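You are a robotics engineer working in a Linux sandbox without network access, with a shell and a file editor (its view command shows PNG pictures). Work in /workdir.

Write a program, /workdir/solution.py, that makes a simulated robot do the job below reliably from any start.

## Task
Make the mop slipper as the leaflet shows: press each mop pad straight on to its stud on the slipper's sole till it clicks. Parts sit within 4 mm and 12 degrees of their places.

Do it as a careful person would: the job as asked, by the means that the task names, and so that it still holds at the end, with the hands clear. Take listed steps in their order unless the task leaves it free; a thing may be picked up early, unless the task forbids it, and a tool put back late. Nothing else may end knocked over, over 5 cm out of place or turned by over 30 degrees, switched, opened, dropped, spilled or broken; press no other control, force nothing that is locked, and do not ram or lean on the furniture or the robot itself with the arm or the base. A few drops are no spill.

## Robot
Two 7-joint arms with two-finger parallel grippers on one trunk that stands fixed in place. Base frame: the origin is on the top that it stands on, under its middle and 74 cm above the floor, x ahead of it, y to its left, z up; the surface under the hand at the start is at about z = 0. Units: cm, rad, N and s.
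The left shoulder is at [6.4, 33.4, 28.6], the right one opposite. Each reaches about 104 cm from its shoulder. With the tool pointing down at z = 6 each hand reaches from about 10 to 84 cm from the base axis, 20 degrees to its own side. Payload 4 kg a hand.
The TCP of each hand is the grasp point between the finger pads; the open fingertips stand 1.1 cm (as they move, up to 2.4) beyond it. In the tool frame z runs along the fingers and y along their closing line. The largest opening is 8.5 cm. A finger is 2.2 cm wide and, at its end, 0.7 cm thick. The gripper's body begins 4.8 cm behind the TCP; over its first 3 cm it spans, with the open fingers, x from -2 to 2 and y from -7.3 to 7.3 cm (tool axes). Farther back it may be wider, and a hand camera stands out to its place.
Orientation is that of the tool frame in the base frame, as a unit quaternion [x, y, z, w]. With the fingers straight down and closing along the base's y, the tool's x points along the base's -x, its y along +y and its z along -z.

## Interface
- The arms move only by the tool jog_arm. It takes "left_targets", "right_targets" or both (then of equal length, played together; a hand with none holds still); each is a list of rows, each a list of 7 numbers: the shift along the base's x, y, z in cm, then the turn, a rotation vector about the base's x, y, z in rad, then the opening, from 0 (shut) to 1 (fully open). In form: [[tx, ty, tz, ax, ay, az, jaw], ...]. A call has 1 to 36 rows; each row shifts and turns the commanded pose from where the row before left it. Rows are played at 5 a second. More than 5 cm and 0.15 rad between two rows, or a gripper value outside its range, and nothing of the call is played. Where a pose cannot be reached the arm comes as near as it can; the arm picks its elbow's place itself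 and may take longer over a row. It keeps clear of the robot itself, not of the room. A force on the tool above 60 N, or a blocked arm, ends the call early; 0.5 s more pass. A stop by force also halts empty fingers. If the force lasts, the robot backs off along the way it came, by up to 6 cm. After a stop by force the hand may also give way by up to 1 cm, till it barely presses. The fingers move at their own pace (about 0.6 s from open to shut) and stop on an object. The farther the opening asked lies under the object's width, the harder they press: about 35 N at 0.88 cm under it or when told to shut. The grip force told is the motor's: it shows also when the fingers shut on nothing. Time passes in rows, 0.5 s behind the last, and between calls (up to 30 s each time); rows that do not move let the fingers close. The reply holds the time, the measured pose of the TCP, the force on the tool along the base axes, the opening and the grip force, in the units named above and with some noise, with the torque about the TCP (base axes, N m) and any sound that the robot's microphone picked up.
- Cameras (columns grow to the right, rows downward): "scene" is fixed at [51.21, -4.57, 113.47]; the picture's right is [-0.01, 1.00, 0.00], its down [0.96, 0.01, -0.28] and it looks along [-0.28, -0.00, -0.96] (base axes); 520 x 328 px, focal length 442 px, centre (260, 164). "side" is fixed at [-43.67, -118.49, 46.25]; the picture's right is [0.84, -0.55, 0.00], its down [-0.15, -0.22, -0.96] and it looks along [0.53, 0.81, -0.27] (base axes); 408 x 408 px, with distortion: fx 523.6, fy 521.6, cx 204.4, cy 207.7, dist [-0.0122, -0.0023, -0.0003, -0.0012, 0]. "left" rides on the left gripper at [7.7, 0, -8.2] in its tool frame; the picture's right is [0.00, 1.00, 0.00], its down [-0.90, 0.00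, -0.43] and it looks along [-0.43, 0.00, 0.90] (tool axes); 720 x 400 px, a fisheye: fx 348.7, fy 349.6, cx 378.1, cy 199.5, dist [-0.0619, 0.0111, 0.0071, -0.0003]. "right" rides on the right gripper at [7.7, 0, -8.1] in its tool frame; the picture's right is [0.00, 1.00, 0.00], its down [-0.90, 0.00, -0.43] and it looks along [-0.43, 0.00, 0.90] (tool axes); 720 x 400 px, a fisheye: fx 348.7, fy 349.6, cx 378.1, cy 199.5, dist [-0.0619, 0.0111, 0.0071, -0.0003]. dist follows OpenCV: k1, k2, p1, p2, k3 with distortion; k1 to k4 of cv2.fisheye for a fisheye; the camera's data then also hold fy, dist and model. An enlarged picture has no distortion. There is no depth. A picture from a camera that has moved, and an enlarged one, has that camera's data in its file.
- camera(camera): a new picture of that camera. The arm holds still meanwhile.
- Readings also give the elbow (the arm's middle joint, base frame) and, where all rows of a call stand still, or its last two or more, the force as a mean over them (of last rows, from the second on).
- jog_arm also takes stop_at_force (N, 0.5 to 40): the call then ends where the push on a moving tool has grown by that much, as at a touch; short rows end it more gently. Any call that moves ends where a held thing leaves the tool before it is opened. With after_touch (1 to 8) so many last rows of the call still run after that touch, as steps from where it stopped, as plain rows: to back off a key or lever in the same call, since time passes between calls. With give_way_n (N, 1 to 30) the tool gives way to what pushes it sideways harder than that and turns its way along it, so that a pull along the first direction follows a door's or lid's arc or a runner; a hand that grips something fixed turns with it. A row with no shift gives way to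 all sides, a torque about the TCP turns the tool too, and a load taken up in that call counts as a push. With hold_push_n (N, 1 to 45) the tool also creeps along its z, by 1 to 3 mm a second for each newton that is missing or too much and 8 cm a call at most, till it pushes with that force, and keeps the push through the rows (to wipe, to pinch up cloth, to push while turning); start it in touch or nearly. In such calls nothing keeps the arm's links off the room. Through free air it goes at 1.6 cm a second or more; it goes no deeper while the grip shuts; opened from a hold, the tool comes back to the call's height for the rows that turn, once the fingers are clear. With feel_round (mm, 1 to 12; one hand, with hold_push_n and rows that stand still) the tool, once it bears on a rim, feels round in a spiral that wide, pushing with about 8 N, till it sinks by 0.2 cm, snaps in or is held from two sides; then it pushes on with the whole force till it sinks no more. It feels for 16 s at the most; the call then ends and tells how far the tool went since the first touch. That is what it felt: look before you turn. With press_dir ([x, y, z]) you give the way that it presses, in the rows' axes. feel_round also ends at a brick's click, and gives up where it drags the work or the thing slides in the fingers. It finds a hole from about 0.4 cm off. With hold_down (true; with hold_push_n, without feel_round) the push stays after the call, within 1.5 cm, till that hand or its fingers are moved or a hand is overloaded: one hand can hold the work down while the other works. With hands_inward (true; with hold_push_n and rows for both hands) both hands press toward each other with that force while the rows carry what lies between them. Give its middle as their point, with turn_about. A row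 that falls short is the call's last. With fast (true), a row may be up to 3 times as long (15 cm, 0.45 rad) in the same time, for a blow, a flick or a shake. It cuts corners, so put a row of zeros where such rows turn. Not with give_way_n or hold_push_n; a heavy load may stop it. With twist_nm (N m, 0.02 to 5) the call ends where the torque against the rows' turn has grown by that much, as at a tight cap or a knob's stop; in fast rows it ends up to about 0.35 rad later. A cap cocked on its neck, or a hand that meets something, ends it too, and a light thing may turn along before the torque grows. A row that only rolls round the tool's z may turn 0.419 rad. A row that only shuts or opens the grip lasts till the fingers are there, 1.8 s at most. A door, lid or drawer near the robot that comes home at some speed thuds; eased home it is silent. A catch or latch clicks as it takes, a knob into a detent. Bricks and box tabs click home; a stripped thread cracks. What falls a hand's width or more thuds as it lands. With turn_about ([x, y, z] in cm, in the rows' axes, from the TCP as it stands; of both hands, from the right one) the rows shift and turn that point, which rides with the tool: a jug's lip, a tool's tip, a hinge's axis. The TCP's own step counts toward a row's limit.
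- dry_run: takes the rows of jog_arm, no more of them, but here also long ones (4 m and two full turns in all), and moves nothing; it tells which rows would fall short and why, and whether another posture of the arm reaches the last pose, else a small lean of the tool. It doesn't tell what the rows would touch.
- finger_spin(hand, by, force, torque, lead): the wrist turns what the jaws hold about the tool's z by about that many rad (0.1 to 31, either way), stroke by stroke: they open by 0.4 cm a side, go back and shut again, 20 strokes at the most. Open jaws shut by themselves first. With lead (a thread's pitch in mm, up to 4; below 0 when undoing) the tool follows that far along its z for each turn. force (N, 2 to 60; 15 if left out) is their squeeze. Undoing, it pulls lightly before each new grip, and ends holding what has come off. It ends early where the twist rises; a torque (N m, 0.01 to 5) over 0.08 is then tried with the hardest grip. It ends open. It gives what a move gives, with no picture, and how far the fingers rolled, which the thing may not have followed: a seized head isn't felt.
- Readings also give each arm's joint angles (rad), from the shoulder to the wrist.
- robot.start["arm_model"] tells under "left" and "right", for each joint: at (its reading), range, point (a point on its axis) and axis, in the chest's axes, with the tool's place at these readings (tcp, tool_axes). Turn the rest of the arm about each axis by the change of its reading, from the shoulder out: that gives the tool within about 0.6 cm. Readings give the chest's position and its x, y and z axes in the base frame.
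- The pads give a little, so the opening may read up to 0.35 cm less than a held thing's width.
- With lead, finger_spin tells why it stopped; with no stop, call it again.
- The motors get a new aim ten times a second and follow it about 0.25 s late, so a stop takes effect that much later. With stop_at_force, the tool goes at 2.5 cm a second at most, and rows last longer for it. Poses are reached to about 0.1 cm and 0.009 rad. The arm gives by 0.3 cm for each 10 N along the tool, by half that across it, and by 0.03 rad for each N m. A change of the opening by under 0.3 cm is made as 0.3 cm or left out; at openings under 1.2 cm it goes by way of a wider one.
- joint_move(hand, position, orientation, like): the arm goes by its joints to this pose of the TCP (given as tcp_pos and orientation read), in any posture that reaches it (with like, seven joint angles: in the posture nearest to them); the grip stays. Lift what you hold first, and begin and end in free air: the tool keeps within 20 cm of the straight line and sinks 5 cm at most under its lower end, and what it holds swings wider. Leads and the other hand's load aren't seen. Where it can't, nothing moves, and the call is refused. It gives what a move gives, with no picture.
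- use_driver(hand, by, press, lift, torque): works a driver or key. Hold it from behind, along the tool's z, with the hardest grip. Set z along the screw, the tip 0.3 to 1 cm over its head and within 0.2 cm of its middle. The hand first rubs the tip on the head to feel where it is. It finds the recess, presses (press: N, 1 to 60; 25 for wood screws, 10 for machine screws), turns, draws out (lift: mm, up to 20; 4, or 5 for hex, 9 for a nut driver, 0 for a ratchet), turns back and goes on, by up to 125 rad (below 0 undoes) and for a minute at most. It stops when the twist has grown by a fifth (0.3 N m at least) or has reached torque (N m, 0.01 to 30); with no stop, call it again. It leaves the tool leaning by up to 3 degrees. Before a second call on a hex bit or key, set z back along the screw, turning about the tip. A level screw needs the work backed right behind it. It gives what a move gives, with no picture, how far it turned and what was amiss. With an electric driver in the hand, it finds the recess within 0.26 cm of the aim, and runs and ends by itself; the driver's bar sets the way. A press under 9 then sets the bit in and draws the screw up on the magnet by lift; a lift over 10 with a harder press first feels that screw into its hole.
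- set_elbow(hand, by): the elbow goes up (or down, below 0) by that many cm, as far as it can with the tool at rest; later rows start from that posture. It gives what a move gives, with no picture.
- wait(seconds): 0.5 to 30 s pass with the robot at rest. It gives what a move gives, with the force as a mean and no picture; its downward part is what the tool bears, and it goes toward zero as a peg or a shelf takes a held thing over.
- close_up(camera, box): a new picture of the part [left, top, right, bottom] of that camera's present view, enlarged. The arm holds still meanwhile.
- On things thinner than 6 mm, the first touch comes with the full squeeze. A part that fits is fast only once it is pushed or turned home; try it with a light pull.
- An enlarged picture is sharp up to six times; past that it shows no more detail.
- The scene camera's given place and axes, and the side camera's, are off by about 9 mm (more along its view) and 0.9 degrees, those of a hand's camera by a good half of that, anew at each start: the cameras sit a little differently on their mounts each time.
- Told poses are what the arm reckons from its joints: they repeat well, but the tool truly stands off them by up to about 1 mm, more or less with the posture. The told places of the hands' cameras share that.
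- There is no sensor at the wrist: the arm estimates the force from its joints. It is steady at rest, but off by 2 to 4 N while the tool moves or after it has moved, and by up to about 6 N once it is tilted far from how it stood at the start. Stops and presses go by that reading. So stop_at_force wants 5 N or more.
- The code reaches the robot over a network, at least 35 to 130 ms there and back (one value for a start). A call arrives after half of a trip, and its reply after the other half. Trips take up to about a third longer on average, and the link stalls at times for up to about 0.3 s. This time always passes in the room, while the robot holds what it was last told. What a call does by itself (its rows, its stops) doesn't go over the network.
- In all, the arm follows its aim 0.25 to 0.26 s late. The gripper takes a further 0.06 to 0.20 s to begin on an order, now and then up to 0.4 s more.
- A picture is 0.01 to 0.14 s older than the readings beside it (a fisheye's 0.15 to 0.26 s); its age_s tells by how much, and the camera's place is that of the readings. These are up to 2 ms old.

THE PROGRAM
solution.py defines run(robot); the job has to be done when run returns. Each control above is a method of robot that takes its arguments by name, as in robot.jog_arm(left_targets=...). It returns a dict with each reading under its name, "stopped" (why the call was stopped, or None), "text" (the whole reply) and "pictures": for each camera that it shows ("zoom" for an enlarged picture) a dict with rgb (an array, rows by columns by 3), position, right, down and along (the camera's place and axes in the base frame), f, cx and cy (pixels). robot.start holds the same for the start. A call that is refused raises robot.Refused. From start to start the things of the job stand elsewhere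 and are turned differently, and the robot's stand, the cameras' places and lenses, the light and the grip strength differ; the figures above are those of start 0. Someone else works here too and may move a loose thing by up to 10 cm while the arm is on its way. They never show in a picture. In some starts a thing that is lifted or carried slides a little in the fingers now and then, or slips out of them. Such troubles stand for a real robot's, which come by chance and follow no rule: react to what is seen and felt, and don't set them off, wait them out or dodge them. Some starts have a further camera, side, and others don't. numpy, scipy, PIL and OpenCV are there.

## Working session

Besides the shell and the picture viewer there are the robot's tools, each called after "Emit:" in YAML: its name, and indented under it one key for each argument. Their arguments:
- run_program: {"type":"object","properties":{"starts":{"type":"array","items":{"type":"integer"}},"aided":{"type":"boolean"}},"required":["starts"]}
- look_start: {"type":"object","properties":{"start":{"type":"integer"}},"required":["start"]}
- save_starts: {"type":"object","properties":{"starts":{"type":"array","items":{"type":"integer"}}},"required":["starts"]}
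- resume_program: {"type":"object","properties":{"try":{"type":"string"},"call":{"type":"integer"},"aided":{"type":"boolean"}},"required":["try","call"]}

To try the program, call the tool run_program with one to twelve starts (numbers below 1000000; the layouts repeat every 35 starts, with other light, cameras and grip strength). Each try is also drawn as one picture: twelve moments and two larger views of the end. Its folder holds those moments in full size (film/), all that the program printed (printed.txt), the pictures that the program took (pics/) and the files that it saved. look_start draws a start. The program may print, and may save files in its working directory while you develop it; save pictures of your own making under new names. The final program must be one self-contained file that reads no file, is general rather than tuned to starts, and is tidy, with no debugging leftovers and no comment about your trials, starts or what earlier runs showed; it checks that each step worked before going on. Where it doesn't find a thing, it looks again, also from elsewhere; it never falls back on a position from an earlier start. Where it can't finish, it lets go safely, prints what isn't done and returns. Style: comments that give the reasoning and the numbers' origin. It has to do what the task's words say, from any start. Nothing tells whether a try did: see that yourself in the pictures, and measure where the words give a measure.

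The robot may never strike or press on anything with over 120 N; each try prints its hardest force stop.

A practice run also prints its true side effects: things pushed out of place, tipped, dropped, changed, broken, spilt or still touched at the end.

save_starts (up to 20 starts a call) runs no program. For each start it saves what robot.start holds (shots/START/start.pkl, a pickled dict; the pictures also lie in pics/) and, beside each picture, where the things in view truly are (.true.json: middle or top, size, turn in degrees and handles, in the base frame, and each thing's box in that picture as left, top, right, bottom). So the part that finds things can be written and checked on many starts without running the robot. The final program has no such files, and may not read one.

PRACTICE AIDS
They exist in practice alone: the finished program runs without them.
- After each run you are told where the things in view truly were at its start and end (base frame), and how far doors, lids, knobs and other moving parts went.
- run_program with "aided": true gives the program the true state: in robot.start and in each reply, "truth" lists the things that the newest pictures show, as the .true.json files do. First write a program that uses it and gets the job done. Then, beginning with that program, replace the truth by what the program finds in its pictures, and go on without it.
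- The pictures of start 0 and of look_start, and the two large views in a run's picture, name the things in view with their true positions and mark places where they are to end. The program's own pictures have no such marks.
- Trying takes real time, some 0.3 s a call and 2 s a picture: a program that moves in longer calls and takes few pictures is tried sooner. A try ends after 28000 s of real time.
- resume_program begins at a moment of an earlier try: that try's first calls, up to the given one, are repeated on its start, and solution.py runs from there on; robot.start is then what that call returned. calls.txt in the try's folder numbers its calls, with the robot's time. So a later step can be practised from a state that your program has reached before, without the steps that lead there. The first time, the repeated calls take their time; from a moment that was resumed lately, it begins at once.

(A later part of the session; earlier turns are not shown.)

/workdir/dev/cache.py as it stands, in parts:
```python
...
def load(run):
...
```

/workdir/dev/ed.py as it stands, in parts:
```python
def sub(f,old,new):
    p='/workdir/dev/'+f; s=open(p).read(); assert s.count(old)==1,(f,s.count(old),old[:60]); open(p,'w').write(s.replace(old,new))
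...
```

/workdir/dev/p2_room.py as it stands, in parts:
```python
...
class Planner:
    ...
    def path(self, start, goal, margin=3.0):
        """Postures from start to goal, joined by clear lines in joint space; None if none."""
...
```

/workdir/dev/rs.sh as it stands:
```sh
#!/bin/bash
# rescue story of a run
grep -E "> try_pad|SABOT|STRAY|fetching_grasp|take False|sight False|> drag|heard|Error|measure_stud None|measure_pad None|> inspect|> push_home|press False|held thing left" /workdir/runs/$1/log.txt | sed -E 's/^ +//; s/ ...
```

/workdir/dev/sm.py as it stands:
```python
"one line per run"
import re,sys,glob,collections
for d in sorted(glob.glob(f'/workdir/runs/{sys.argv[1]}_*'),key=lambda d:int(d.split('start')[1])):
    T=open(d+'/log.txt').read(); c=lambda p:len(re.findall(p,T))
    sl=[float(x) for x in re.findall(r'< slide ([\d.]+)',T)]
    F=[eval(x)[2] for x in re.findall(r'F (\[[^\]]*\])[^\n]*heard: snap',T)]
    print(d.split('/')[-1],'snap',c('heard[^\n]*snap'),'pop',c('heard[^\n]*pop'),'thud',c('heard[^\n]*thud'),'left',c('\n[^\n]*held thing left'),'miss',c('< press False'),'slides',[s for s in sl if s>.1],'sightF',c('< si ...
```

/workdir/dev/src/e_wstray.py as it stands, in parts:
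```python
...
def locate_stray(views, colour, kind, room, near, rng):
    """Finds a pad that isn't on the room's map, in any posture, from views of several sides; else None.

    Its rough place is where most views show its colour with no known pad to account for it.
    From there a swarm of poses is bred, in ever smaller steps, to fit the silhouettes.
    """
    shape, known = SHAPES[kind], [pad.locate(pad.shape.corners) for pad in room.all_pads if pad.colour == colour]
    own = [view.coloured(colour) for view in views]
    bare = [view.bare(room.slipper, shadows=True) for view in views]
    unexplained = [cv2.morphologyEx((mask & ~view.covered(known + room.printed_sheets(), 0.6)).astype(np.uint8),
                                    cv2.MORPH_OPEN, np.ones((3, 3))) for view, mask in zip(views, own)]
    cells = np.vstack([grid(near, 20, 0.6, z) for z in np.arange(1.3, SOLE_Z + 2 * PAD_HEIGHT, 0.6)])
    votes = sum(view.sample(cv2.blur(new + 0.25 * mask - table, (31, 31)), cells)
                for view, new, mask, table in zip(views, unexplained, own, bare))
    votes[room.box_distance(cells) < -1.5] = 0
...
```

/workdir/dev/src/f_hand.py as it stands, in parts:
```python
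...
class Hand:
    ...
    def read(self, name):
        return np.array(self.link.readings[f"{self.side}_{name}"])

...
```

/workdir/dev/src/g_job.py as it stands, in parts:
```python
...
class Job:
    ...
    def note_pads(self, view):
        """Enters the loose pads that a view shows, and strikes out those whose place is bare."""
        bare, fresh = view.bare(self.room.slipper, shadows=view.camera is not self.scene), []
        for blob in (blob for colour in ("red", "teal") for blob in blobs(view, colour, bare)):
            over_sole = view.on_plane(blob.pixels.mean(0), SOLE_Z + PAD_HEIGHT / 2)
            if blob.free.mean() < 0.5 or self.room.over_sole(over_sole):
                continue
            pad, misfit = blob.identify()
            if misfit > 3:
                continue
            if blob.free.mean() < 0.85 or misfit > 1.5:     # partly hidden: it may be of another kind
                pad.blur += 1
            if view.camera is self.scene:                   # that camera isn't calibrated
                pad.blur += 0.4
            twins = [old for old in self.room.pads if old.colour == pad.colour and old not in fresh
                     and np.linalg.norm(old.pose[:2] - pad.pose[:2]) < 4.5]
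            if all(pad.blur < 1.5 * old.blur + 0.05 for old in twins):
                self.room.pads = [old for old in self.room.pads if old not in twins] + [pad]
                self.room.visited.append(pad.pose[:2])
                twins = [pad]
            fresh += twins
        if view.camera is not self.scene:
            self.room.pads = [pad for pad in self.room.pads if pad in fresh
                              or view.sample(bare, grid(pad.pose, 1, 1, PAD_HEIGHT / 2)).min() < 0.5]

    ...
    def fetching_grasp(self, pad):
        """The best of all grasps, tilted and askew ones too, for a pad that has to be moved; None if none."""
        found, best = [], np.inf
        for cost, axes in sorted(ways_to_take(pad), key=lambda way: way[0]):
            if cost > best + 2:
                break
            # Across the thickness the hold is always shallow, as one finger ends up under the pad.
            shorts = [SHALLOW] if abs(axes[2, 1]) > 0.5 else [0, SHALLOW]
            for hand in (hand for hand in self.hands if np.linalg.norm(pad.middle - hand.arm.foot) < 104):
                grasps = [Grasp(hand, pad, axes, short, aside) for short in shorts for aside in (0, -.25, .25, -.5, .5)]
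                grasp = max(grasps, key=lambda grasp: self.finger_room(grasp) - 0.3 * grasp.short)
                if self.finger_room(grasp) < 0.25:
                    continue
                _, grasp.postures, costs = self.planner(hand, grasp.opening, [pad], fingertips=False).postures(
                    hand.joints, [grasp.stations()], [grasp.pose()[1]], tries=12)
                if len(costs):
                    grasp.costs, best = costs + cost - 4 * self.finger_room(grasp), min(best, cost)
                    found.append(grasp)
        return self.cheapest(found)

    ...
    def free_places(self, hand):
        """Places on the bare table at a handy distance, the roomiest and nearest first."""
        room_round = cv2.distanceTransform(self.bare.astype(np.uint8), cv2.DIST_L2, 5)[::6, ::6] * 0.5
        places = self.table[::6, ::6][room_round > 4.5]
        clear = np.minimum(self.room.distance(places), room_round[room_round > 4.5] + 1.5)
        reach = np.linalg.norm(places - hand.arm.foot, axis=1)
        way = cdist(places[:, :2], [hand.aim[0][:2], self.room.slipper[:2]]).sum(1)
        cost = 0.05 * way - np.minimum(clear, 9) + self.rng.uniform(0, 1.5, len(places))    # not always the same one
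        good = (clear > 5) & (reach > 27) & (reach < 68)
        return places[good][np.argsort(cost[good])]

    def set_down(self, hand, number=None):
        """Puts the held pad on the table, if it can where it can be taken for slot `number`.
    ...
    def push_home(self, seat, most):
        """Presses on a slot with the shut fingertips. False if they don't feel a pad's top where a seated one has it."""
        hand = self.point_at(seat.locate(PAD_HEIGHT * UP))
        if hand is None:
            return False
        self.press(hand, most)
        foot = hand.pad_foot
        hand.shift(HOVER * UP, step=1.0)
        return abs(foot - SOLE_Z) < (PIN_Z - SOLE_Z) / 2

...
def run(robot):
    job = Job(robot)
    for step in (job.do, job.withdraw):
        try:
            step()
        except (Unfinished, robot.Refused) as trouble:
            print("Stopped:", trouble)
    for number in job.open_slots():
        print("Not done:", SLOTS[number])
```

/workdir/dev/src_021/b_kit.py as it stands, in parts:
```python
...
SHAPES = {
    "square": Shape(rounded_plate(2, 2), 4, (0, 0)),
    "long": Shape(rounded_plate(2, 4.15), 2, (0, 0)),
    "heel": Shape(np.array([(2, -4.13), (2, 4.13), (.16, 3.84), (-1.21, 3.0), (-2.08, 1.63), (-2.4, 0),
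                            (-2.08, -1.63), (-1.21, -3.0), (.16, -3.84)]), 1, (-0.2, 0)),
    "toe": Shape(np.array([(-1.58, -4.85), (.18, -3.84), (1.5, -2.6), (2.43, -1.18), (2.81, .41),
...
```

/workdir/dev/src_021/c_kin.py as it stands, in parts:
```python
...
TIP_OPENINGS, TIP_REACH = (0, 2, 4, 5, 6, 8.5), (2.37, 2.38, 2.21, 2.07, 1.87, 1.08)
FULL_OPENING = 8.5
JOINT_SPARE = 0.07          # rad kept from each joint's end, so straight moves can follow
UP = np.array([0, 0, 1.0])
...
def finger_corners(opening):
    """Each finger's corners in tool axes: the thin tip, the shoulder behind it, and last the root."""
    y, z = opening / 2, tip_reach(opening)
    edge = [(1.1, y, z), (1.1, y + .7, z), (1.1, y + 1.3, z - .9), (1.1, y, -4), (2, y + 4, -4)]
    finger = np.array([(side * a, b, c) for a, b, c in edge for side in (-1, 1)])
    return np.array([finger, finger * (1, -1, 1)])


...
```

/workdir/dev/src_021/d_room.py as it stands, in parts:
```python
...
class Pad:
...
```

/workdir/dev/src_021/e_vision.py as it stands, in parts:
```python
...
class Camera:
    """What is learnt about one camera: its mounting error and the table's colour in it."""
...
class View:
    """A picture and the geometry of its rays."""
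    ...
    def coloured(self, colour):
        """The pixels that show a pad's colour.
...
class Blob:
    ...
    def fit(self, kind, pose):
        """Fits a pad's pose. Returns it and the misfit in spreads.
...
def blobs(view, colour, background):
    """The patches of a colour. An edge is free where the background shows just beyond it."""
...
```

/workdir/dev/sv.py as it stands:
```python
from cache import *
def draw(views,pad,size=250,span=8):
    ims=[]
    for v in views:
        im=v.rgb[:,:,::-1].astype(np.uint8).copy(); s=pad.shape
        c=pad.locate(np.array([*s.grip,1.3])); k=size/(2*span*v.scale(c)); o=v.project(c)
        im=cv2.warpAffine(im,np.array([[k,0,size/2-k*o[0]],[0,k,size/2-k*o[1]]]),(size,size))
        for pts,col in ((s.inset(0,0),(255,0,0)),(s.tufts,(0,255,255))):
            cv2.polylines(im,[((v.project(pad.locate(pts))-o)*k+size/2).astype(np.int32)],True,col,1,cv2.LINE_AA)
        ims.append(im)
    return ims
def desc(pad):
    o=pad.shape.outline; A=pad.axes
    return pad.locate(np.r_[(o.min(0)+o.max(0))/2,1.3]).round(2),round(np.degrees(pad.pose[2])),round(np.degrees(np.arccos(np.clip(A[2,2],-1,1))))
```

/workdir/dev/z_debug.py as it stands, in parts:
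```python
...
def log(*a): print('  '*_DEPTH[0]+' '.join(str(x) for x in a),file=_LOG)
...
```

Emit:
run_program:
  starts: [21,22,23,24]
  aided: true

```text
start 21: the program ran to its end; ended at 1907 s after 1033 calls; force stops 0; side effects: none; picture: runs/025_start21/film.png
truly, at the start (base frame, cm): teal heel mop pad middle [21.5, -14.1, 1.3], turned -137.0 degrees; red long mop pad middle [11.5, -18.8, 1.3], turned 5.0 degrees; teal square mop pad middle [71.6, 2.9, 1.3], turned 89.0 degrees; red square mop pad middle [20.9, 9.9, 1.3], turned 99.0 degrees; red square mop pad middle [69.1, 10.2, 1.3], turned -104.0 degrees; teal square mop pad middle [34.8, 13.0, 1.3], turned -132.0 degrees; teal square mop pad middle [56.5, -21.0, 1.3], turned 178.0 degrees; red square mop pad middle [68.3, -8.0, 1.3], turned 162.0 degrees; red toe mop pad middle [85.8, 17.6, 1.3], turned 56.0 degrees; leaflet middle [44.2, 30.1, 13.3], turned 4.0 degrees; studded slipper middle [43.9, 0.2, 4.9], turned 0.0 degrees
truly, at the end (base frame, cm): teal heel mop pad middle [32.6, 0.0, 9.5], turned 1.0 degrees; red long mop pad middle [37.3, 0.0, 9.5], turned 0.0 degrees; teal square mop pad middle [50.8, 2.4, 9.5], turned 178.0 degrees; red square mop pad middle [41.9, -2.2, 9.5], turned 91.0 degrees; red square mop pad middle [50.8, -2.1, 9.5], turned -89.0 degrees; teal square mop pad middle [46.3, -2.1, 9.5], turned -90.0 degrees; teal square mop pad middle [41.8, 2.3, 9.5], turned -180.0 degrees; red square mop pad middle [46.3, 2.4, 9.5], turned -180.0 degrees; red toe mop pad middle [55.5, 0.8, 9.5], turned 1.0 degrees

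start 22: the program ran to its end; ended at 1693 s after 916 calls; force stops 0; side effects: none; picture: runs/025_start22/film.png
truly, at the start (base frame, cm): teal heel mop pad middle [35.9, 44.8, 1.3], turned 125.0 degrees; red long mop pad middle [14.7, 42.1, 1.3], turned -53.0 degrees; teal square mop pad middle [29.6, -12.2, 1.3], turned -36.0 degrees; red square mop pad middle [23.3, 47.7, 1.3], turned 45.0 degrees; red square mop pad middle [38.5, -22.5, 1.3], turned -133.0 degrees; teal square mop pad middle [21.3, 60.2, 1.3], turned -119.0 degrees; teal square mop pad middle [42.3, -30.6, 1.3], turned 116.0 degrees; red square mop pad middle [39.2, 0.3, 1.3], turned -49.0 degrees; red toe mop pad middle [49.9, -14.8, 1.3], turned 25.0 degrees; studded slipper middle [30.1, 20.0, 4.9], turned -85.0 degrees; leaflet middle [57.1, 33.6, 13.3], turned -79.0 degrees; dark denim patch middle [39.0, -44.0, 1.9], turned -63.0 degrees
truly, at the end (base frame, cm): teal heel mop pad middle [28.8, 31.2, 9.5], turned -83.0 degrees; red long mop pad middle [29.3, 26.6, 9.5], turned -88.0 degrees; teal square mop pad middle [32.0, 22.3, 9.5], turned 6.0 degrees; red square mop pad middle [28.5, 12.9, 9.5], turned 6.0 degrees; red square mop pad middle [32.5, 17.8, 9.5], turned -85.0 degrees; teal square mop pad middle [28.0, 17.3, 9.5], turned 96.0 degrees; teal square mop pad middle [33.0, 13.3, 9.5], turned 95.0 degrees; red square mop pad middle [27.5, 21.8, 9.5], turned -89.0 degrees; red toe mop pad middle [31.7, 8.5, 9.5], turned -84.0 degrees

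start 23: the program ran to its end; ended at 953 s after 540 calls; force stops 0; side effects: none; picture: runs/025_start23/film.png
truly, at the start (base frame, cm): teal heel mop pad middle [38.7, 41.2, 1.3], turned -52.0 degrees; red long mop pad middle [20.9, 55.0, 1.3], turned -157.0 degrees; teal square mop pad middle [22.0, -19.4, 1.3], turned 21.0 degrees; red square mop pad middle [28.5, 33.6, 1.3], turned 60.0 degrees; red square mop pad middle [24.5, -26.9, 1.3], turned 50.0 degrees; teal square mop pad middle [29.7, 51.9, 1.3], turned -6.0 degrees; teal square mop pad middle [21.1, -37.7, 1.3], turned -6.0 degrees; red square mop pad middle [38.7, -28.9, 1.3], turned -166.0 degrees; red toe mop pad middle [39.8, -15.4, 1.3], turned 77.0 degrees; studded slipper middle [34.6, 12.2, 4.9], turned -95.0 degrees; grey denim patch middle [43.2, -53.5, 1.9], turned -114.0 degrees; dark denim patch middle [32.2, -52.4, 1.9], turned -73.0 degrees; pale denim patch middle [42.5, -65.1, 1.9], turned -81.0 degrees; leaflet middle [62.0, 20.8, 13.3], turned -109.0 degrees; grey denim patch middle [21.5, -50.9, 1.9], turned -106.0 degrees; dark denim patch middle [31.3, -64.4, 1.9], turned -99.0 degrees
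truly, at the end (base frame, cm): teal heel mop pad middle [35.3, 23.5, 9.5], turned -95.0 degrees; red long mop pad middle [35.0, 18.8, 9.5], turned 86.0 degrees; teal square mop pad middle [32.0, 10.0, 9.5], turned 80.0 degrees; red square mop pad middle [31.7, 5.5, 9.5], turned -95.0 degrees; red square mop pad middle [32.4, 14.5, 9.5], turned 85.0 degrees; teal square mop pad middle [36.8, 14.1, 9.5], turned -94.0 degrees; teal square mop pad middle [36.2, 5.2, 9.5], turned -5.0 degrees; red square mop pad middle [36.5, 9.6, 9.5], turned 173.0 degrees; red toe mop pad middle [34.1, 0.6, 9.5], turned -94.0 degrees

start 24: the program crashed; ended at 2060 s after 1090 calls; force stops 0; side effects: none; picture: runs/025_start24/film.png
truly, at the start (base frame, cm): teal heel mop pad middle [42.7, 14.6, 1.3], turned 69.0 degrees; red long mop pad middle [15.8, 45.8, 1.3], turned 63.0 degrees; teal square mop pad middle [40.8, -2.2, 1.3], turned 44.0 degrees; red square mop pad middle [44.1, 6.7, 1.3], turned -7.0 degrees; red square mop pad middle [17.7, -12.8, 1.3], turned -84.0 degrees; teal square mop pad middle [35.4, 29.7, 1.3], turned -96.0 degrees; teal square mop pad middle [42.5, -12.1, 1.3], turned -138.0 degrees; red square mop pad middle [39.3, -23.4, 1.3], turned -175.0 degrees; red toe mop pad middle [29.0, -24.3, 1.3], turned 152.0 degrees; leaflet middle [58.7, -3.2, 13.3], turned -94.0 degrees; studded slipper middle [29.5, 0.3, 4.9], turned -92.0 degrees
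truly, at the end (base frame, cm): teal heel mop pad middle [29.8, 11.5, 9.5], turned -93.0 degrees; red long mop pad middle [29.6, 6.8, 9.5], turned -92.0 degrees; teal square mop pad middle [27.1, -2.1, 9.5], turned 88.0 degrees; red square mop pad middle [26.9, -6.6, 9.5], turned -3.0 degrees; red square mop pad middle [31.6, -2.3, 9.5], turned -93.0 degrees; teal square mop pad middle [31.7, 2.2, 9.5], turned 178.0 degrees; teal square mop pad middle [31.4, -6.8, 9.5], turned -2.0 degrees; red square mop pad middle [27.2, 2.4, 9.5], turned 179.0 degrees; red toe mop pad middle [14.1, -31.1, 1.8], turned -24.0 degrees
Traceback (most recent call last):
  File "solution.py", line 1771, in run
    try: _run(_Robot(robot))
         ~~~~^^^^^^^^^^^^^^^
  File "solution.py", line 1696, in run
    step()
    ~~~~^^
  File "solution.py", line 1672, in do
    self.try_pad(number)
    ~~~~~~~~~~~~^^^^^^^^
  File "solution.py", line 1722, in g
    try: r=f(*a,**k)
           ~^^^^^^^^
  File "solution.py", line 1635, in try_pad
    self.rescue(number, [pads[0].pose[:2]])
    ~~~~~~~~~~~^^^^^^^^^^^^^^^^^^^^^^^^^^^^
  File "solution.py", line 1722, in g
    try: r=f(*a,**k)
           ~^^^^^^^^
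  File "solution.py", line 1579, in rescue
    pad = locate_stray(self.views_round(places[0]), slot.colour, slot.kind, self.room, places[0], self.rng)
  File "solution.py", line 1736, in locate_stray
    locate_stray.info=None; r=_ls(views,colour,kind,room,near,rng); _N[0]+=1
                              ~~~^^^^^^^^^^^^^^^^^^^^^^^^^^^^^^^^^
  File "solution.py", line 844, in locate_stray
    votes[room.box_distance(cells) < -1.5] = 0
    ~~~~~^^^^^^^^^^^^^^^^^^^^^^^^^^^^^^^^^
TypeError: 'int' object does not support item assignment
```

```bash
cd /workdir/dev; python3 sm.py 025; ./rs.sh 025_start24 150 | awk '/try_pad  8/{p=1} p'; tail -30 ../runs/025_start24/log.txt | head -8 | cut -c1-250
```

```text
025_start21 snap 11 pop 2 thud 1 left 0 miss 2 slides [] sightF 0 takeF 1 stray 18 drag 1 unmeasured 0 setdown 9 search 0 refused 0 nostud 0 Fmax 21.2 after [] 
025_start22 snap 12 pop 3 thud 1 left 4 miss 0 slides [0.2] sightF 0 takeF 5 stray 17 drag 3 unmeasured 1 setdown 8 search 0 refused 2 nostud 0 Fmax 22.8 after [] 
025_start23 snap 11 pop 2 thud 0 left 0 miss 1 slides [] sightF 0 takeF 0 stray 5 drag 0 unmeasured 0 setdown 3 search 0 refused 0 nostud 0 Fmax 21.0 after [] 
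025_start24 snap 9 pop 1 thud 0 left 0 miss 1 slides [0.14] sightF 1 takeF 1 stray 24 drag 11 unmeasured 0 setdown 8 search 1 refused 3 nostud 0 Fmax 21.1 after [] Traceback (most recent call last):
  File "<frozen runpy>", line 203, in _run_mo
> try_pad  8
SABOTAGE look
< STRAY 13 4 red toe y10 MID [20.4,-16.0,1.3] TILT 179 None TRUE [([20.3,-15.7,1.3],11.0,180)]
< fetch l y[-1.0,0.0,-0.0] z[-0.0,-0.3,0.9] s0.7 a0.0 FETCH c20.5] 
< STRAY 14 4 red toe y-21 MID [14.3,-31.3,1.9] TILT 102 None TRUE [([14.1,-31.1,1.8],-24.0,101)]
< fetching_grasp None 
> drag  red toe y-21 MID [14.3,-31.3,1.9] TILT 102 [-2.6,1.5]
< STRAY 15 3 red toe y-24 MID [14.2,-31.3,1.9] TILT 101 None TRUE [([14.1,-31.1,1.8],-24.0,101)]
< fetching_grasp None 
> drag  red toe y-24 MID [14.2,-31.3,1.9] TILT 101 [-2.46,1.72]
< STRAY 16 3 red toe y-28 MID [14.2,-31.4,1.9] TILT 100 None TRUE [([14.1,-31.1,1.8],-24.0,101)]
< fetching_grasp None 
> drag  red toe y-28 MID [14.2,-31.4,1.9] TILT 100 [-2.46,1.72]
< STRAY 17 4 red toe y-22 MID [14.2,-31.3,1.9] TILT 103 None TRUE [([14.1,-31.1,1.8],-24.0,101)]
< fetching_grasp None 
> drag  red toe y-22 MID [14.2,-31.3,1.9] TILT 103 [-2.46,1.72]
< STRAY 18 3 red toe y-25 MID [14.2,-31.3,1.9] TILT 101 None TRUE [([14.1,-31.1,1.8],-24.0,101)]
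< fetching_grasp None 
> drag  red toe y-25 MID [14.2,-31.3,1.9] TILT 101 [-2.46,1.72]
< STRAY 19 3 red toe y-21 MID [14.3,-31.3,1.9] TILT 103 None TRUE [([14.1,-31.1,1.8],-24.0,101)]
< fetching_grasp None 
> drag  red toe y-21 MID [14.3,-31.3,1.9] TILT 103 [-2.46,1.72]
< STRAY 20 3 red toe y-23 MID [14.2,-31.3,2.0] TILT 102 None TRUE [([14.1,-31.1,1.8],-24.0,101)]
< fetching_grasp None 
> drag  red toe y-23 MID [14.2,-31.3,2.0] TILT 102 [-2.46,1.72]
< STRAY 21 3 red toe y-23 MID [14.2,-31.3,1.9] TILT 102 None TRUE [([14.1,-31.1,1.8],-24.0,101)]
< fetching_grasp None 
> drag  red toe y-23 MID [14.2,-31.3,1.9] TILT 102 [-2.46,1.72]
< STRAY 22 3 red toe y-20 MID [14.3,-31.3,2.0] TILT 104 None TRUE [([14.1,-31.1,1.8],-24.0,101)]
< fetching_grasp None 
> drag  red toe y-20 MID [14.3,-31.3,2.0] TILT 104 [-2.46,1.72]
< STRAY 23 3 red toe y-21 MID [14.2,-31.3,1.9] TILT 102 None TRUE [([14.1,-31.1,1.8],-24.0,101)]
< fetching_grasp None 
> drag  red toe y-21 MID [14.2,-31.3,1.9] TILT 102 [-2.46,1.72]
< STRAY 24 3 red toe y-25 MID [14.1,-31.3,1.9] TILT 101 None TRUE [([14.1,-31.1,1.8],-24.0,101)]
< fetching_grasp None 
> drag  red toe y-25 MID [14.1,-31.3,1.9] TILT 101 [-2.46,1.72]
> try_pad  8
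< fetching_grasp None 
TypeError: 'int' object does not support item assignment
  > rescue  8 ([22.57, 208.15])
Traceback (most recent call last):
  File "solution.py", line 1771, in run
    try: _run(_Robot(robot))
         ~~~~^^^^^^^^^^^^^^^
  File "solution.py", line 1696, in run
    step()
    ~~~~^^
```

```bash
cd /workdir/dev; for s in 21 22 23 24; do echo == $s; ./rs.sh 025_start$s 130 | grep -v "1\.3\],[-0-9.]*,0)\]$" | sed -E 's/< STRAY [0-9]+ //; s/None TRUE//; s/< fetch . .*/fetch/; s/> push_home.*/PUSH/; s/> drag .*TILT [0-9]+/DRAG/; s/ MID//; s/< fetching_grasp//; s/> try_pad /\n#/; s/(red|teal) (square|long|heel|toe)//' | tr '\n' ' ' | sed 's/ # /\n#/g' | grep SABOT | cut -c1-700; done
```

```text
== 21
#0 SABOTAGE pop 0 #81 heard: pop' PUSH < press False  4  y-1 [32.4,-0.9,9.5] TILT 13  [([32.4,-0.9,9.8],0.0,8)] fetch fetch 
#1 SABOTAGE slot 4  y9 [37.3,-0.0,9.5] TILT 1  [([37.3,0.1,9.6],9.0,0)]  None  DRAG (0,0) -0.16 4  y-0 [37.2,-0.0,9.6] TILT 2  [([37.3,0.1,9.6],0.0,0)] PUSH SABOTAGE pop 1 
#2 SABOTAGE slot 4  y-171 [41.7,2.4,9.6] TILT 4  [([41.8,2.3,9.6],-83.0,0)] fetch fetch 
#2 SABOTAGE pop 2 #400 heard: pop' PUSH < press False  4  y-90 [41.9,1.2,9.8] TILT 7  [([41.9,1.2,9.8],-92.0,8)] fetch fetch 
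#3 SABOTAGE slot 4  y-97 [41.9,-2.3,9.7] TILT 4  [([41.8,-2.2,9.6],82.0,0)] fetch fetch 
#5 SABOTAGE slot 4  y-6 [45.9,-2.7,9.9] TILT 10  [([45.9,-2.8,9.9],-98.0,10)] fetch fetch 
#6 SABOTAGE slot 4  y89 [50.8,2.5,9.7] TILT 4  [([50.8,2.4,9.6],178.0,0)] PUSH SABOTAGE pop 6 
#7 SABOTAGE look #813 heard: thud' fetch fetch 
#8 SABOTAGE slot 4  y8 [55.6,1.0,9.5] TILT 4  [([55.5,0.8,9.6],8.0,0)] fetch fetch 
== 22
#0 SABOTAGE slot 4  y-76 [29.2,30.7,9.6] TILT 6  [([29.2,30.6,9.8],-75.0,10)] fetch fetch 
#1 SABOTAGE slot 4  y95 [28.2,26.8,9.6] TILT 8  [([28.3,26.7,9.8],-85.0,6)]  None  DRAG [0.11,-1.2] 4  y-84 [28.2,26.1,9.6] TILT 7  [([28.2,26.1,9.8],-85.0,6)] fetch fetch 
#3 SABOTAGE slot 4  y-92 [27.2,22.6,9.9] TILT 7  [([27.2,22.5,9.9],-91.0,3)] fetch fetch 
#3 SABOTAGE pop 3 #522 heard: pop' PUSH 
#4 SABOTAGE pop 4 #593 heard: pop' PUSH 
#7 SABOTAGE slot 4  y-92 [28.4,12.9,9.7] TILT 5  [([28.4,12.9,9.6],-3.0,0)] fetch #726 LEFT < take False  DRAG (0,0) 0.13 4  y99 [29.0,13.3,9.9] TILT 7  [([29.0,13.2,9.8],8.0,8)] fetch < take False  DRAG [0.12,-1.19] 4  y97 [29.1,13.0,9.9] TILT 8  [([29.1,13.0,9.8],7.0,10)] fetch fetch 
== 23
#0 SABOTAGE pop 0 #79 heard: pop' PUSH < press False  4  y-96 [34.5,23.8,9.6] TILT 13  [([34.5,23.7,9.8],-95.0,8)] fetch fetch 
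#4 SABOTAGE pop 4 #281 heard: pop' PUSH 
#5 SABOTAGE slot 4  y80 [32.1,10.0,9.8] TILT 7  [([32.0,10.0,9.6],80.0,0)] PUSH 
#7 SABOTAGE slot 4  y74 [31.7,5.6,9.8] TILT 3  [([31.7,5.5,9.6],-17.0,0)] fetch fetch 
== 24
#1 SABOTAGE pop 1 #121 heard: pop' PUSH < press False  4  y-92 [30.7,6.6,9.8] TILT 7  [([30.7,6.6,9.8],88.0,6)] fetch fetch 
#2 SABOTAGE wide 4  y-165 [33.1,2.7,9.9] TILT 12  [([33.0,2.8,9.9],103.0,10)] fetch fetch 
#3 SABOTAGE slot 4  y81 [27.2,2.3,9.7] TILT 4  [([27.2,2.4,9.6],-11.0,0)] fetch fetch 
#5 SABOTAGE slot 4  y86 [26.9,-3.0,9.9] TILT 8  [([26.9,-3.0,9.8],-95.0,9)] fetch fetch 
#6 SABOTAGE slot 4  y4 [31.3,-6.8,9.7] TILT 3  [([31.4,-6.8,9.6],-88.0,0)] fetch fetch 
#8 SABOTAGE look 4  y10 [20.4,-16.0,1.3] TILT 179  [([20.3,-15.7,1.3],11.0,180)] fetch 4  y-21 [14.3,-31.3,1.9] TILT 102  [([14.1,-31.1,1.8],-24.0,101)]  None  DRAG [-2.6,1.5] 3  y-24 [14.2,-31.3,1.9] TILT 101  [([14.1,-31.1,1.8],-24.0,101)]  None  DRAG [-2.46,1.72] 3  y-28 [14.2,-31.4,1.9] TILT 100  [([14.1,-31.1,1.8],-24.0,101)]  None  DRAG [-2.46,1.72] 4  y-22 [14.2,-31.3,1.9] TILT 103  [([14.1,-31.1,1.8],-24.0,101)]  None  DRAG [-2.46,1.72] 3  y-25 [14.2,-31.3,1.9] TILT 101  [([14.1,-31.1,1.8],-24.0,101)]  None  DRAG [-2.46,1.72] 3  y-21 [14.3,-31.3,1.9] TILT 103  [([14.1,-31.1,1.8],-24.0,101)]  None  DRAG [-2.46,1.72] 3  y-23 [14.2,-31.3,2.0] TILT 102  [([14.1,-31.1,1.8],-24.0,101)]  No
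```

```bash
cd /workdir/dev; grep -E "held thing left|heard: pop|REFUSED|SABOT|take False|measure_pad None|> try_pad" ../runs/025_start22/log.txt | cut -c1-190; grep REFUSED ../runs/025_start24/log.txt | cut -c1-260
```

```text
> try_pad  0
  < take False 
> try_pad  0
    SABOTAGE slot
> try_pad  0
> try_pad  1
> try_pad  1
    < measure_pad None 
> try_pad  1
    #219 jog l 423.3 [15.04, 4.96, 9.08] F [-0.5, 1.5, 0.5] w 0.0 24.6 ['stopped in row 4 (left hand): the held thing left the tool; the commanded pose is now the measured one'] stopped in r
  < take False 
> try_pad  1
    SABOTAGE slot
> try_pad  1
> try_pad  2
> try_pad  3
    SABOTAGE slot
> try_pad  3
> try_pad  3
SABOTAGE pop 3
#522 jog l 984.5 [27.41, 21.9, 12.92] F [-0.2, 0.8, -0.7] w 3.16 31.3 ['heard: pop'] 
> try_pad  4
    #546 joi l 1026.4 [40.68, 14.94, 17.63] F [-1.3, 2.0, 1.1] w 0.0 24.7 ['heard: thud', 'stopped (left hand): the held thing left the tool; the commanded pose is now the measured one'] sto
> try_pad  4
SABOTAGE pop 4
#593 jog l 1098.7 [32.37, 17.78, 12.89] F [0.0, 2.0, 0.1] w 3.16 31.9 ['heard: pop'] 
> try_pad  5
> try_pad  6
> try_pad  7
> try_pad  7
    SABOTAGE slot
      #726 jog l 1321.3 [28.36, 12.64, 15.01] F [-1.2, 1.2, 0.7] w 0.0 25.8 ['heard: pop', 'stopped in row 3 (left hand): the held thing left the tool; the commanded pose is now the measured
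    < take False 
    < take False 
> try_pad  7
> try_pad  8
    #841 jog l 1549.6 [49.77, -14.55, 9.4] F [0.3, 1.5, 0.7] w 0.0 24.8 ['stopped in row 5 (left hand): the held thing left the tool; the commanded pose is now the measured one'] stopped in 
  < take False 
> try_pad  8
    #873 joint_move REFUSED it found no way there; nothing moved [56.   7.9 41.8]
    #874 joint_move REFUSED it found no way there; nothing moved [61.6 17.2 47.5]
    #166 joint_move REFUSED it found no way there; nothing moved [ 33.6 -12.7  23.5]
    #169 joint_move REFUSED it found no way there; nothing moved [14.5  1.1 12.6]
    #170 joint_move REFUSED it found no way there; nothing moved [ 22.1 -12.4  18.7]
```

```bash
cd /workdir/dev; L=../runs/025_start22/log.txt; grep -E "#72[1-8] " $L | cut -c1-210; grep -E "#(21[3-9]|220) " $L | cut -c1-130;  grep -E "#(87[1-8]) " $L | cut -c1-130; grep -B7 -A3 "measure_pad None" $L | cut -c1-150; grep -E "#(16[4-9]|17[0-5]) " ../runs/025_start24/log.txt | cut -c1-130
```

```text
    #721 jog l 1309.6 [35.0, 18.76, 25.07] F [-0.6, 1.7, 0.5] w 5.03 0.1  
    #722 joi l 1313.3 [28.42, 11.86, 21.52] F [0.4, 2.0, 1.3] w 5.03 0.1  
      #723 jog l 1314.1 [28.41, 11.88, 21.52] F [0.2, 2.1, 1.2] w 5.03 0.1  
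      #724 jog l 1318.5 [28.45, 12.61, 12.62] F [0.6, -0.1, 2.9] w 5.03 0.2  
      #725 jog l 1320.3 [28.41, 12.33, 13.03] F [-2.5, -4.3, 13.2] w 2.28 31.5 ['heard: snap'] 
      #726 jog l 1321.3 [28.36, 12.64, 15.01] F [-1.2, 1.2, 0.7] w 0.0 25.8 ['heard: pop', 'stopped in row 3 (left hand): the held thing left the tool; the commanded pose is now the measured one'] stopped in ro
      #727 jog l 1322.9 [28.43, 11.98, 21.54] F [-0.6, 1.7, 0.7] w 0.0 26.2  
        #728 jog l 1324.1 [28.42, 11.98, 21.5] F [-0.4, 1.7, 0.8] w 0.0 26.0  
    #213 close_up left  
    #214 jog l 414.6 [15.01, 4.96, 13.16] F [-0.9, 1.1, 1.1] w 5.03 0.1  
    #215 jog l 419.0 [15.0, 4.96, 4.23] F [-0.7, 0.8, 1.6] w 5.03 0.0  
    #216 jog l 420.8 [15.0, 4.97, 4.22] F [-0.7, 0.9, 1.5] w 3.16 32.0  
    #217 jog l 421.8 [15.0, 4.97, 4.22] F [-1.0, 1.1, 1.6] w 3.16 31.9  
    #218 close_up left  
    #219 jog l 423.3 [15.04, 4.96, 9.08] F [-0.5, 1.5, 0.5] w 0.0 24.6 ['stopped in row 4 (left hand): the held thing left the too
    #220 joi l 425.9 [12.44, 0.42, 25.11] F [-0.2, 0.9, 0.6] w 0.0 25.6  
    #871 jog r 1603.5 [49.95, -14.55, 13.27] F [0.6, 0.0, -0.5] w 3.52 31.8  
    #872 joi r 1607.5 [51.31, 22.75, 36.4] F [1.3, 1.1, -1.5] w 3.52 31.7  
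    #873 joint_move REFUSED it found no way there; nothing moved [56.   7.9 41.8]
    #874 joint_move REFUSED it found no way there; nothing moved [61.6 17.2 47.5]
    #875 joi r 1609.5 [57.53, 21.84, 44.28] F [2.2, 1.4, -1.8] w 3.52 31.9  
    #876 joi r 1611.3 [61.67, 17.11, 47.46] F [2.1, 3.2, -0.2] w 3.52 31.4  
    #877 joi r 1614.2 [56.02, 7.87, 41.73] F [2.2, 2.6, 0.2] w 3.52 31.5  
    #878 joi r 1616.1 [38.3, 9.31, 17.55] F [1.9, 0.1, -0.7] w 3.52 31.8  
  < sight True 
  > take  G[left red long (12.12 5.03 119.4) b0.05 y[1.0, -0.0, 0.0] z[0.0, 0.0, -1.0] s0.7 a0.0 mount c6.4]
    #184 jog l 349.9 [12.14, 5.01, 13.19] F [0.2, 0.9, 0.8] w 5.03 0.1  
    #185 jog l 354.1 [12.12, 5.03, 4.15] F [0.3, 0.3, 0.9] w 5.03 0.0  
    #186 jog l 355.9 [12.12, 5.03, 4.17] F [0.4, 0.3, 1.0] w 3.16 31.9  
    #187 jog l 356.9 [12.12, 5.03, 4.17] F [0.4, 0.4, 1.0] w 3.16 32.2  
    #188 close_up left  
    < measure_pad None 
    < measure_hold H[y [1. 0. 0.] socket [-0.02 -0.01  4.17]] 
    #189 jog l 358.8 [12.1, 5.02, 13.12] F [-1.2, 1.8, -0.5] w 3.16 31.8  
  < take True 
    #164 jog l 296.4 [30.28, 6.18, 15.21] F [-1.2, -0.7, -1.3] w 3.19 34.9  
    #165 jog l 298.0 [28.87, 6.5, 21.51] F [-1.2, -0.5, -1.4] w 3.19 34.7  
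    #166 joint_move REFUSED it found no way there; nothing moved [ 33.6 -12.7  23.5]
    #167 joi l 300.5 [37.76, -3.41, 22.99] F [-1.3, 0.4, -0.6] w 3.19 35.1  
    #168 joi l 303.3 [33.64, -12.7, 23.53] F [-2.1, -0.4, -1.5] w 3.19 34.8  
    #169 joint_move REFUSED it found no way there; nothing moved [14.5  1.1 12.6]
    #170 joint_move REFUSED it found no way there; nothing moved [ 22.1 -12.4  18.7]
    #171 joi l 305.0 [28.15, -14.17, 21.8] F [-1.1, -0.3, -1.7] w 3.19 35.0  
    #172 joi l 306.6 [22.08, -12.41, 18.75] F [-0.5, -0.7, -1.5] w 3.19 35.2  
    #173 joi l 309.1 [14.52, 1.04, 12.63] F [-0.2, -1.8, -1.4] w 3.19 34.4  
    #174 jog l 314.5 [12.58, -0.05, 4.37] F [-0.9, 0.3, -1.4] w 3.19 35.6 ["stopped in row 23 (left hand): the force on the tool c
    #175 jog l 316.4 [12.58, -0.06, 4.36] F [-0.8, 0.2, -1.2] w 4.75 0.0  
```

```bash
cd /workdir/dev; cat > pic.py <<'E'
"picture file of call N of a run"
import re,sys,glob
def pic_of(run,n):
    L=open(f'/workdir/runs/{run}/log.txt').read(); ns=[int(x) for x in re.findall(r'#(\d+) (?:close_up|camera) ',L)]
    F=sorted([f for f in glob.glob(f'/workdir/runs/{run}/pics/*.png') if not f.split('/')[-1].startswith('000')],key=lambda f:int(f.split('/')[-1].split('_')[0]))
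    return F[ns.index(n)]
if __name__=='__main__': print(pic_of(sys.argv[1],int(sys.argv[2])))
E
cat > t15.py <<'E'
from sd import *
from pic import pic_of
run='025_start22'; d=pickle.load(open(f'/workdir/runs/{run}/stray04.pkl','rb')); print(d['n'])
f=pic_of(run,188); p=json.load(open(f[:-4]+'.json')); p['rgb']=cv2.imread(f)[:,:,::-1]; c=Camera('x'); c.error,c.table=d['cams'][0]
ax=np.c_[p['right'],p['down'],p['along']]@np.c_[(0,1,0),(-.903,0,-.43),(-.43,0,.903)].T
v=View(p,c,np.array([12.12,5.03,4.17])+finger_corners(3.16)@ax.T)
pad=Pad('red','long',np.array([12.12,5.03,np.radians(119.4)]))
im=p['rgb'][:,:,::-1].copy(); m=v.coloured('red')
for b in blobs(v,'red',~v.fingers):
    print(b.fit('long',pad.pose),b.free.mean())
    for px,fr in zip(b.pixels,b.free): cv2.circle(im,tuple(px.astype(int)),3,(0,255,0) if fr else (255,0,0),-1)
cv2.imwrite('v.png',np.hstack([im,np.dstack([m*255,m*255,v.fingers*128+m*127]).astype(np.uint8)]))
E
python3 t15.py
```

```text
209
(array([12.05475891,  5.26105559,  1.92101053]), np.float64(3.3955357773077175)) 0.3611111111111111
```

View /workdir/dev/v.png

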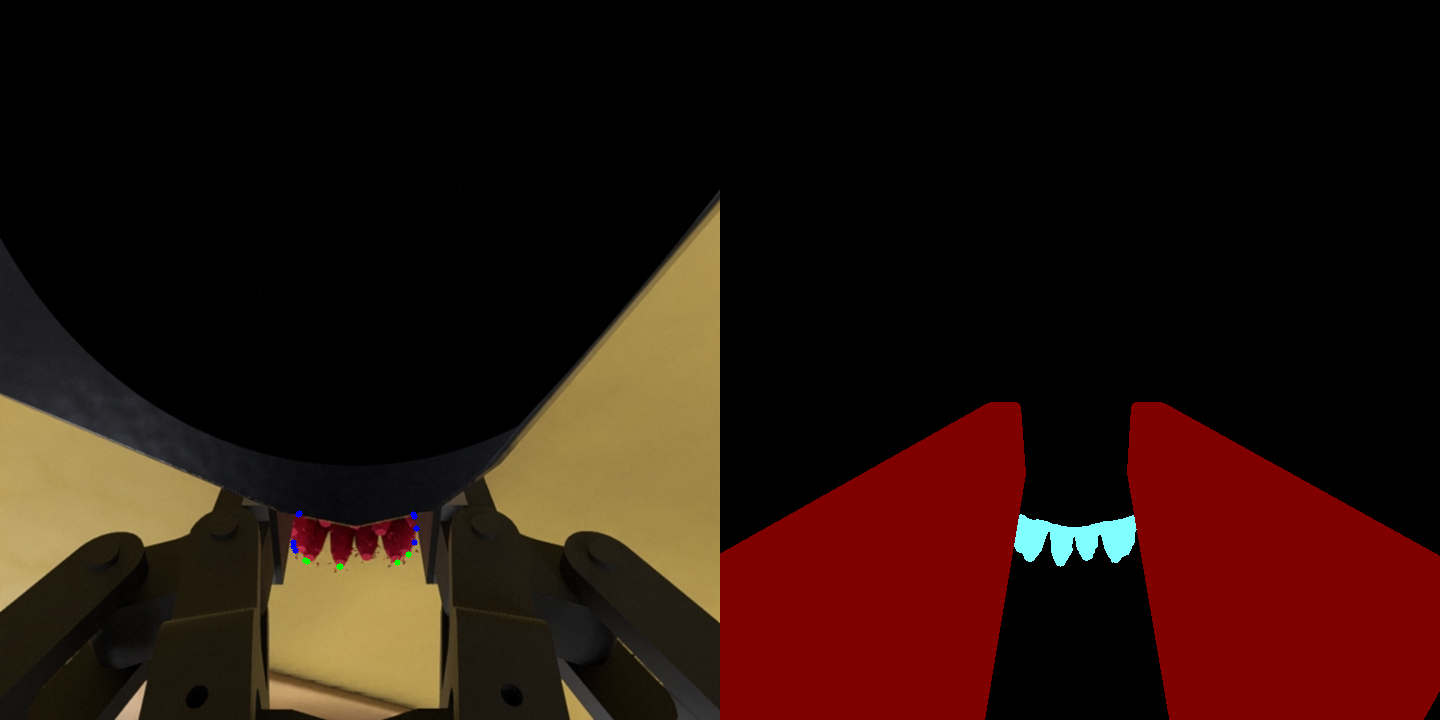

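```bash
cd /workdir/dev; python3 - <<'E'
from ed import *
f='src/g_job.py'
sub(f,'''        cost = 0.05 * way - np.minimum(clear, 9) + self.rng.uniform(0, 1.5, len(places))    # not always the same one
        good = (clear > 5) & (reach > 27) & (reach < 68)
''','''        cost = 0.05 * way - np.minimum(clear, 9) + self.rng.uniform(0, 1.5, len(places))    # not always the same one
        # A hand and its camera need 20 cm to turn freely beside the mast or an arm's foot.
        cost += np.maximum(20 - cdist(places, self.room.feet + [np.zeros(3)]).min(1), 0)
        good = (clear > 5) & (reach > 27) & (reach < 68)
''')
sub(f,'''            if misfit > 3:
                continue
''','''            if misfit > 3 or cdist([pad.middle], self.room.feet).min() > REACH:
                continue
''')
sub(f,'np.linalg.norm(pad.middle - hand.arm.foot) < 104','np.linalg.norm(pad.middle - hand.arm.foot) < REACH')
sub('src/c_kin.py','FULL_OPENING = 8.5\n','FULL_OPENING, REACH = 8.5, 104\n')
sub(f,'''"""Presses on a slot with the shut fingertips. False if they don't feel a pad's top where a seated one has it."""''','''"""Presses on a slot with the shut fingertips. False if they feel no pad at a seated one's height."""''')
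sub('src/e_wstray.py','''    shape, known = SHAPES[kind], [pad.locate''','''    if len(views) < 2:
        return None
    shape, known = SHAPES[kind], [pad.locate''')
sub(f,'''        except (Unfinished, robot.Refused) as trouble:
''','''        except Exception as trouble:        # whatever it was, the hands still have to come clear
''')
E
tail -c 300 src/b_kit.py; head -3 src/c_kin.py; cat >> z_debug.py <<'E'
def _tb(f):
    def g(*a):
        try: return f(*a)
        except Exception: log(traceback.format_exc()); raise
    return g
Job.do=_tb(Job.do); Job.withdraw=_tb(Job.withdraw)
E
awk 'length>120{print FILENAME":"FNR": "length}' src/*.py; ./build.sh z_debug.py; cd /tmp && python3 -c "
import sys; sys.path.insert(0,'/workdir'); import solution; print('ok')"; grep -n -B3 "the robot$" /workdir/solution.py | cat -A | cut -c1-60
```

```text
 5.0), (0.3, 15.6, 1.3, SOLE_Z, 0.2),
                 (-6.7, 1.2, 5.5, SOLE_Z, 0.2), (0, 17.2, 5.7, 1.0, 0.1)]
# The leaflet leans back on a stand. Its frame has the origin in the middle of its lower edge.
LEAFLET_WIDTH, LEAFLET_DEPTH, LEAFLET_TOP, LEAFLET_LEAN = 42.0, 19.3, 26.5, np.radians(29.5)

# ------------------------------------------------------------------ the robot
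# How far the fingertips stand beyond the TCP at each opening (felt on the table).
1782 ../solution.py
ok
101-# The leaflet leans back on a stand. Its frame has the o
102-LEAFLET_WIDTH, LEAFLET_DEPTH, LEAFLET_TOP, LEAFLET_LEAN 
103-$
104:# ------------------------------------------------------
```

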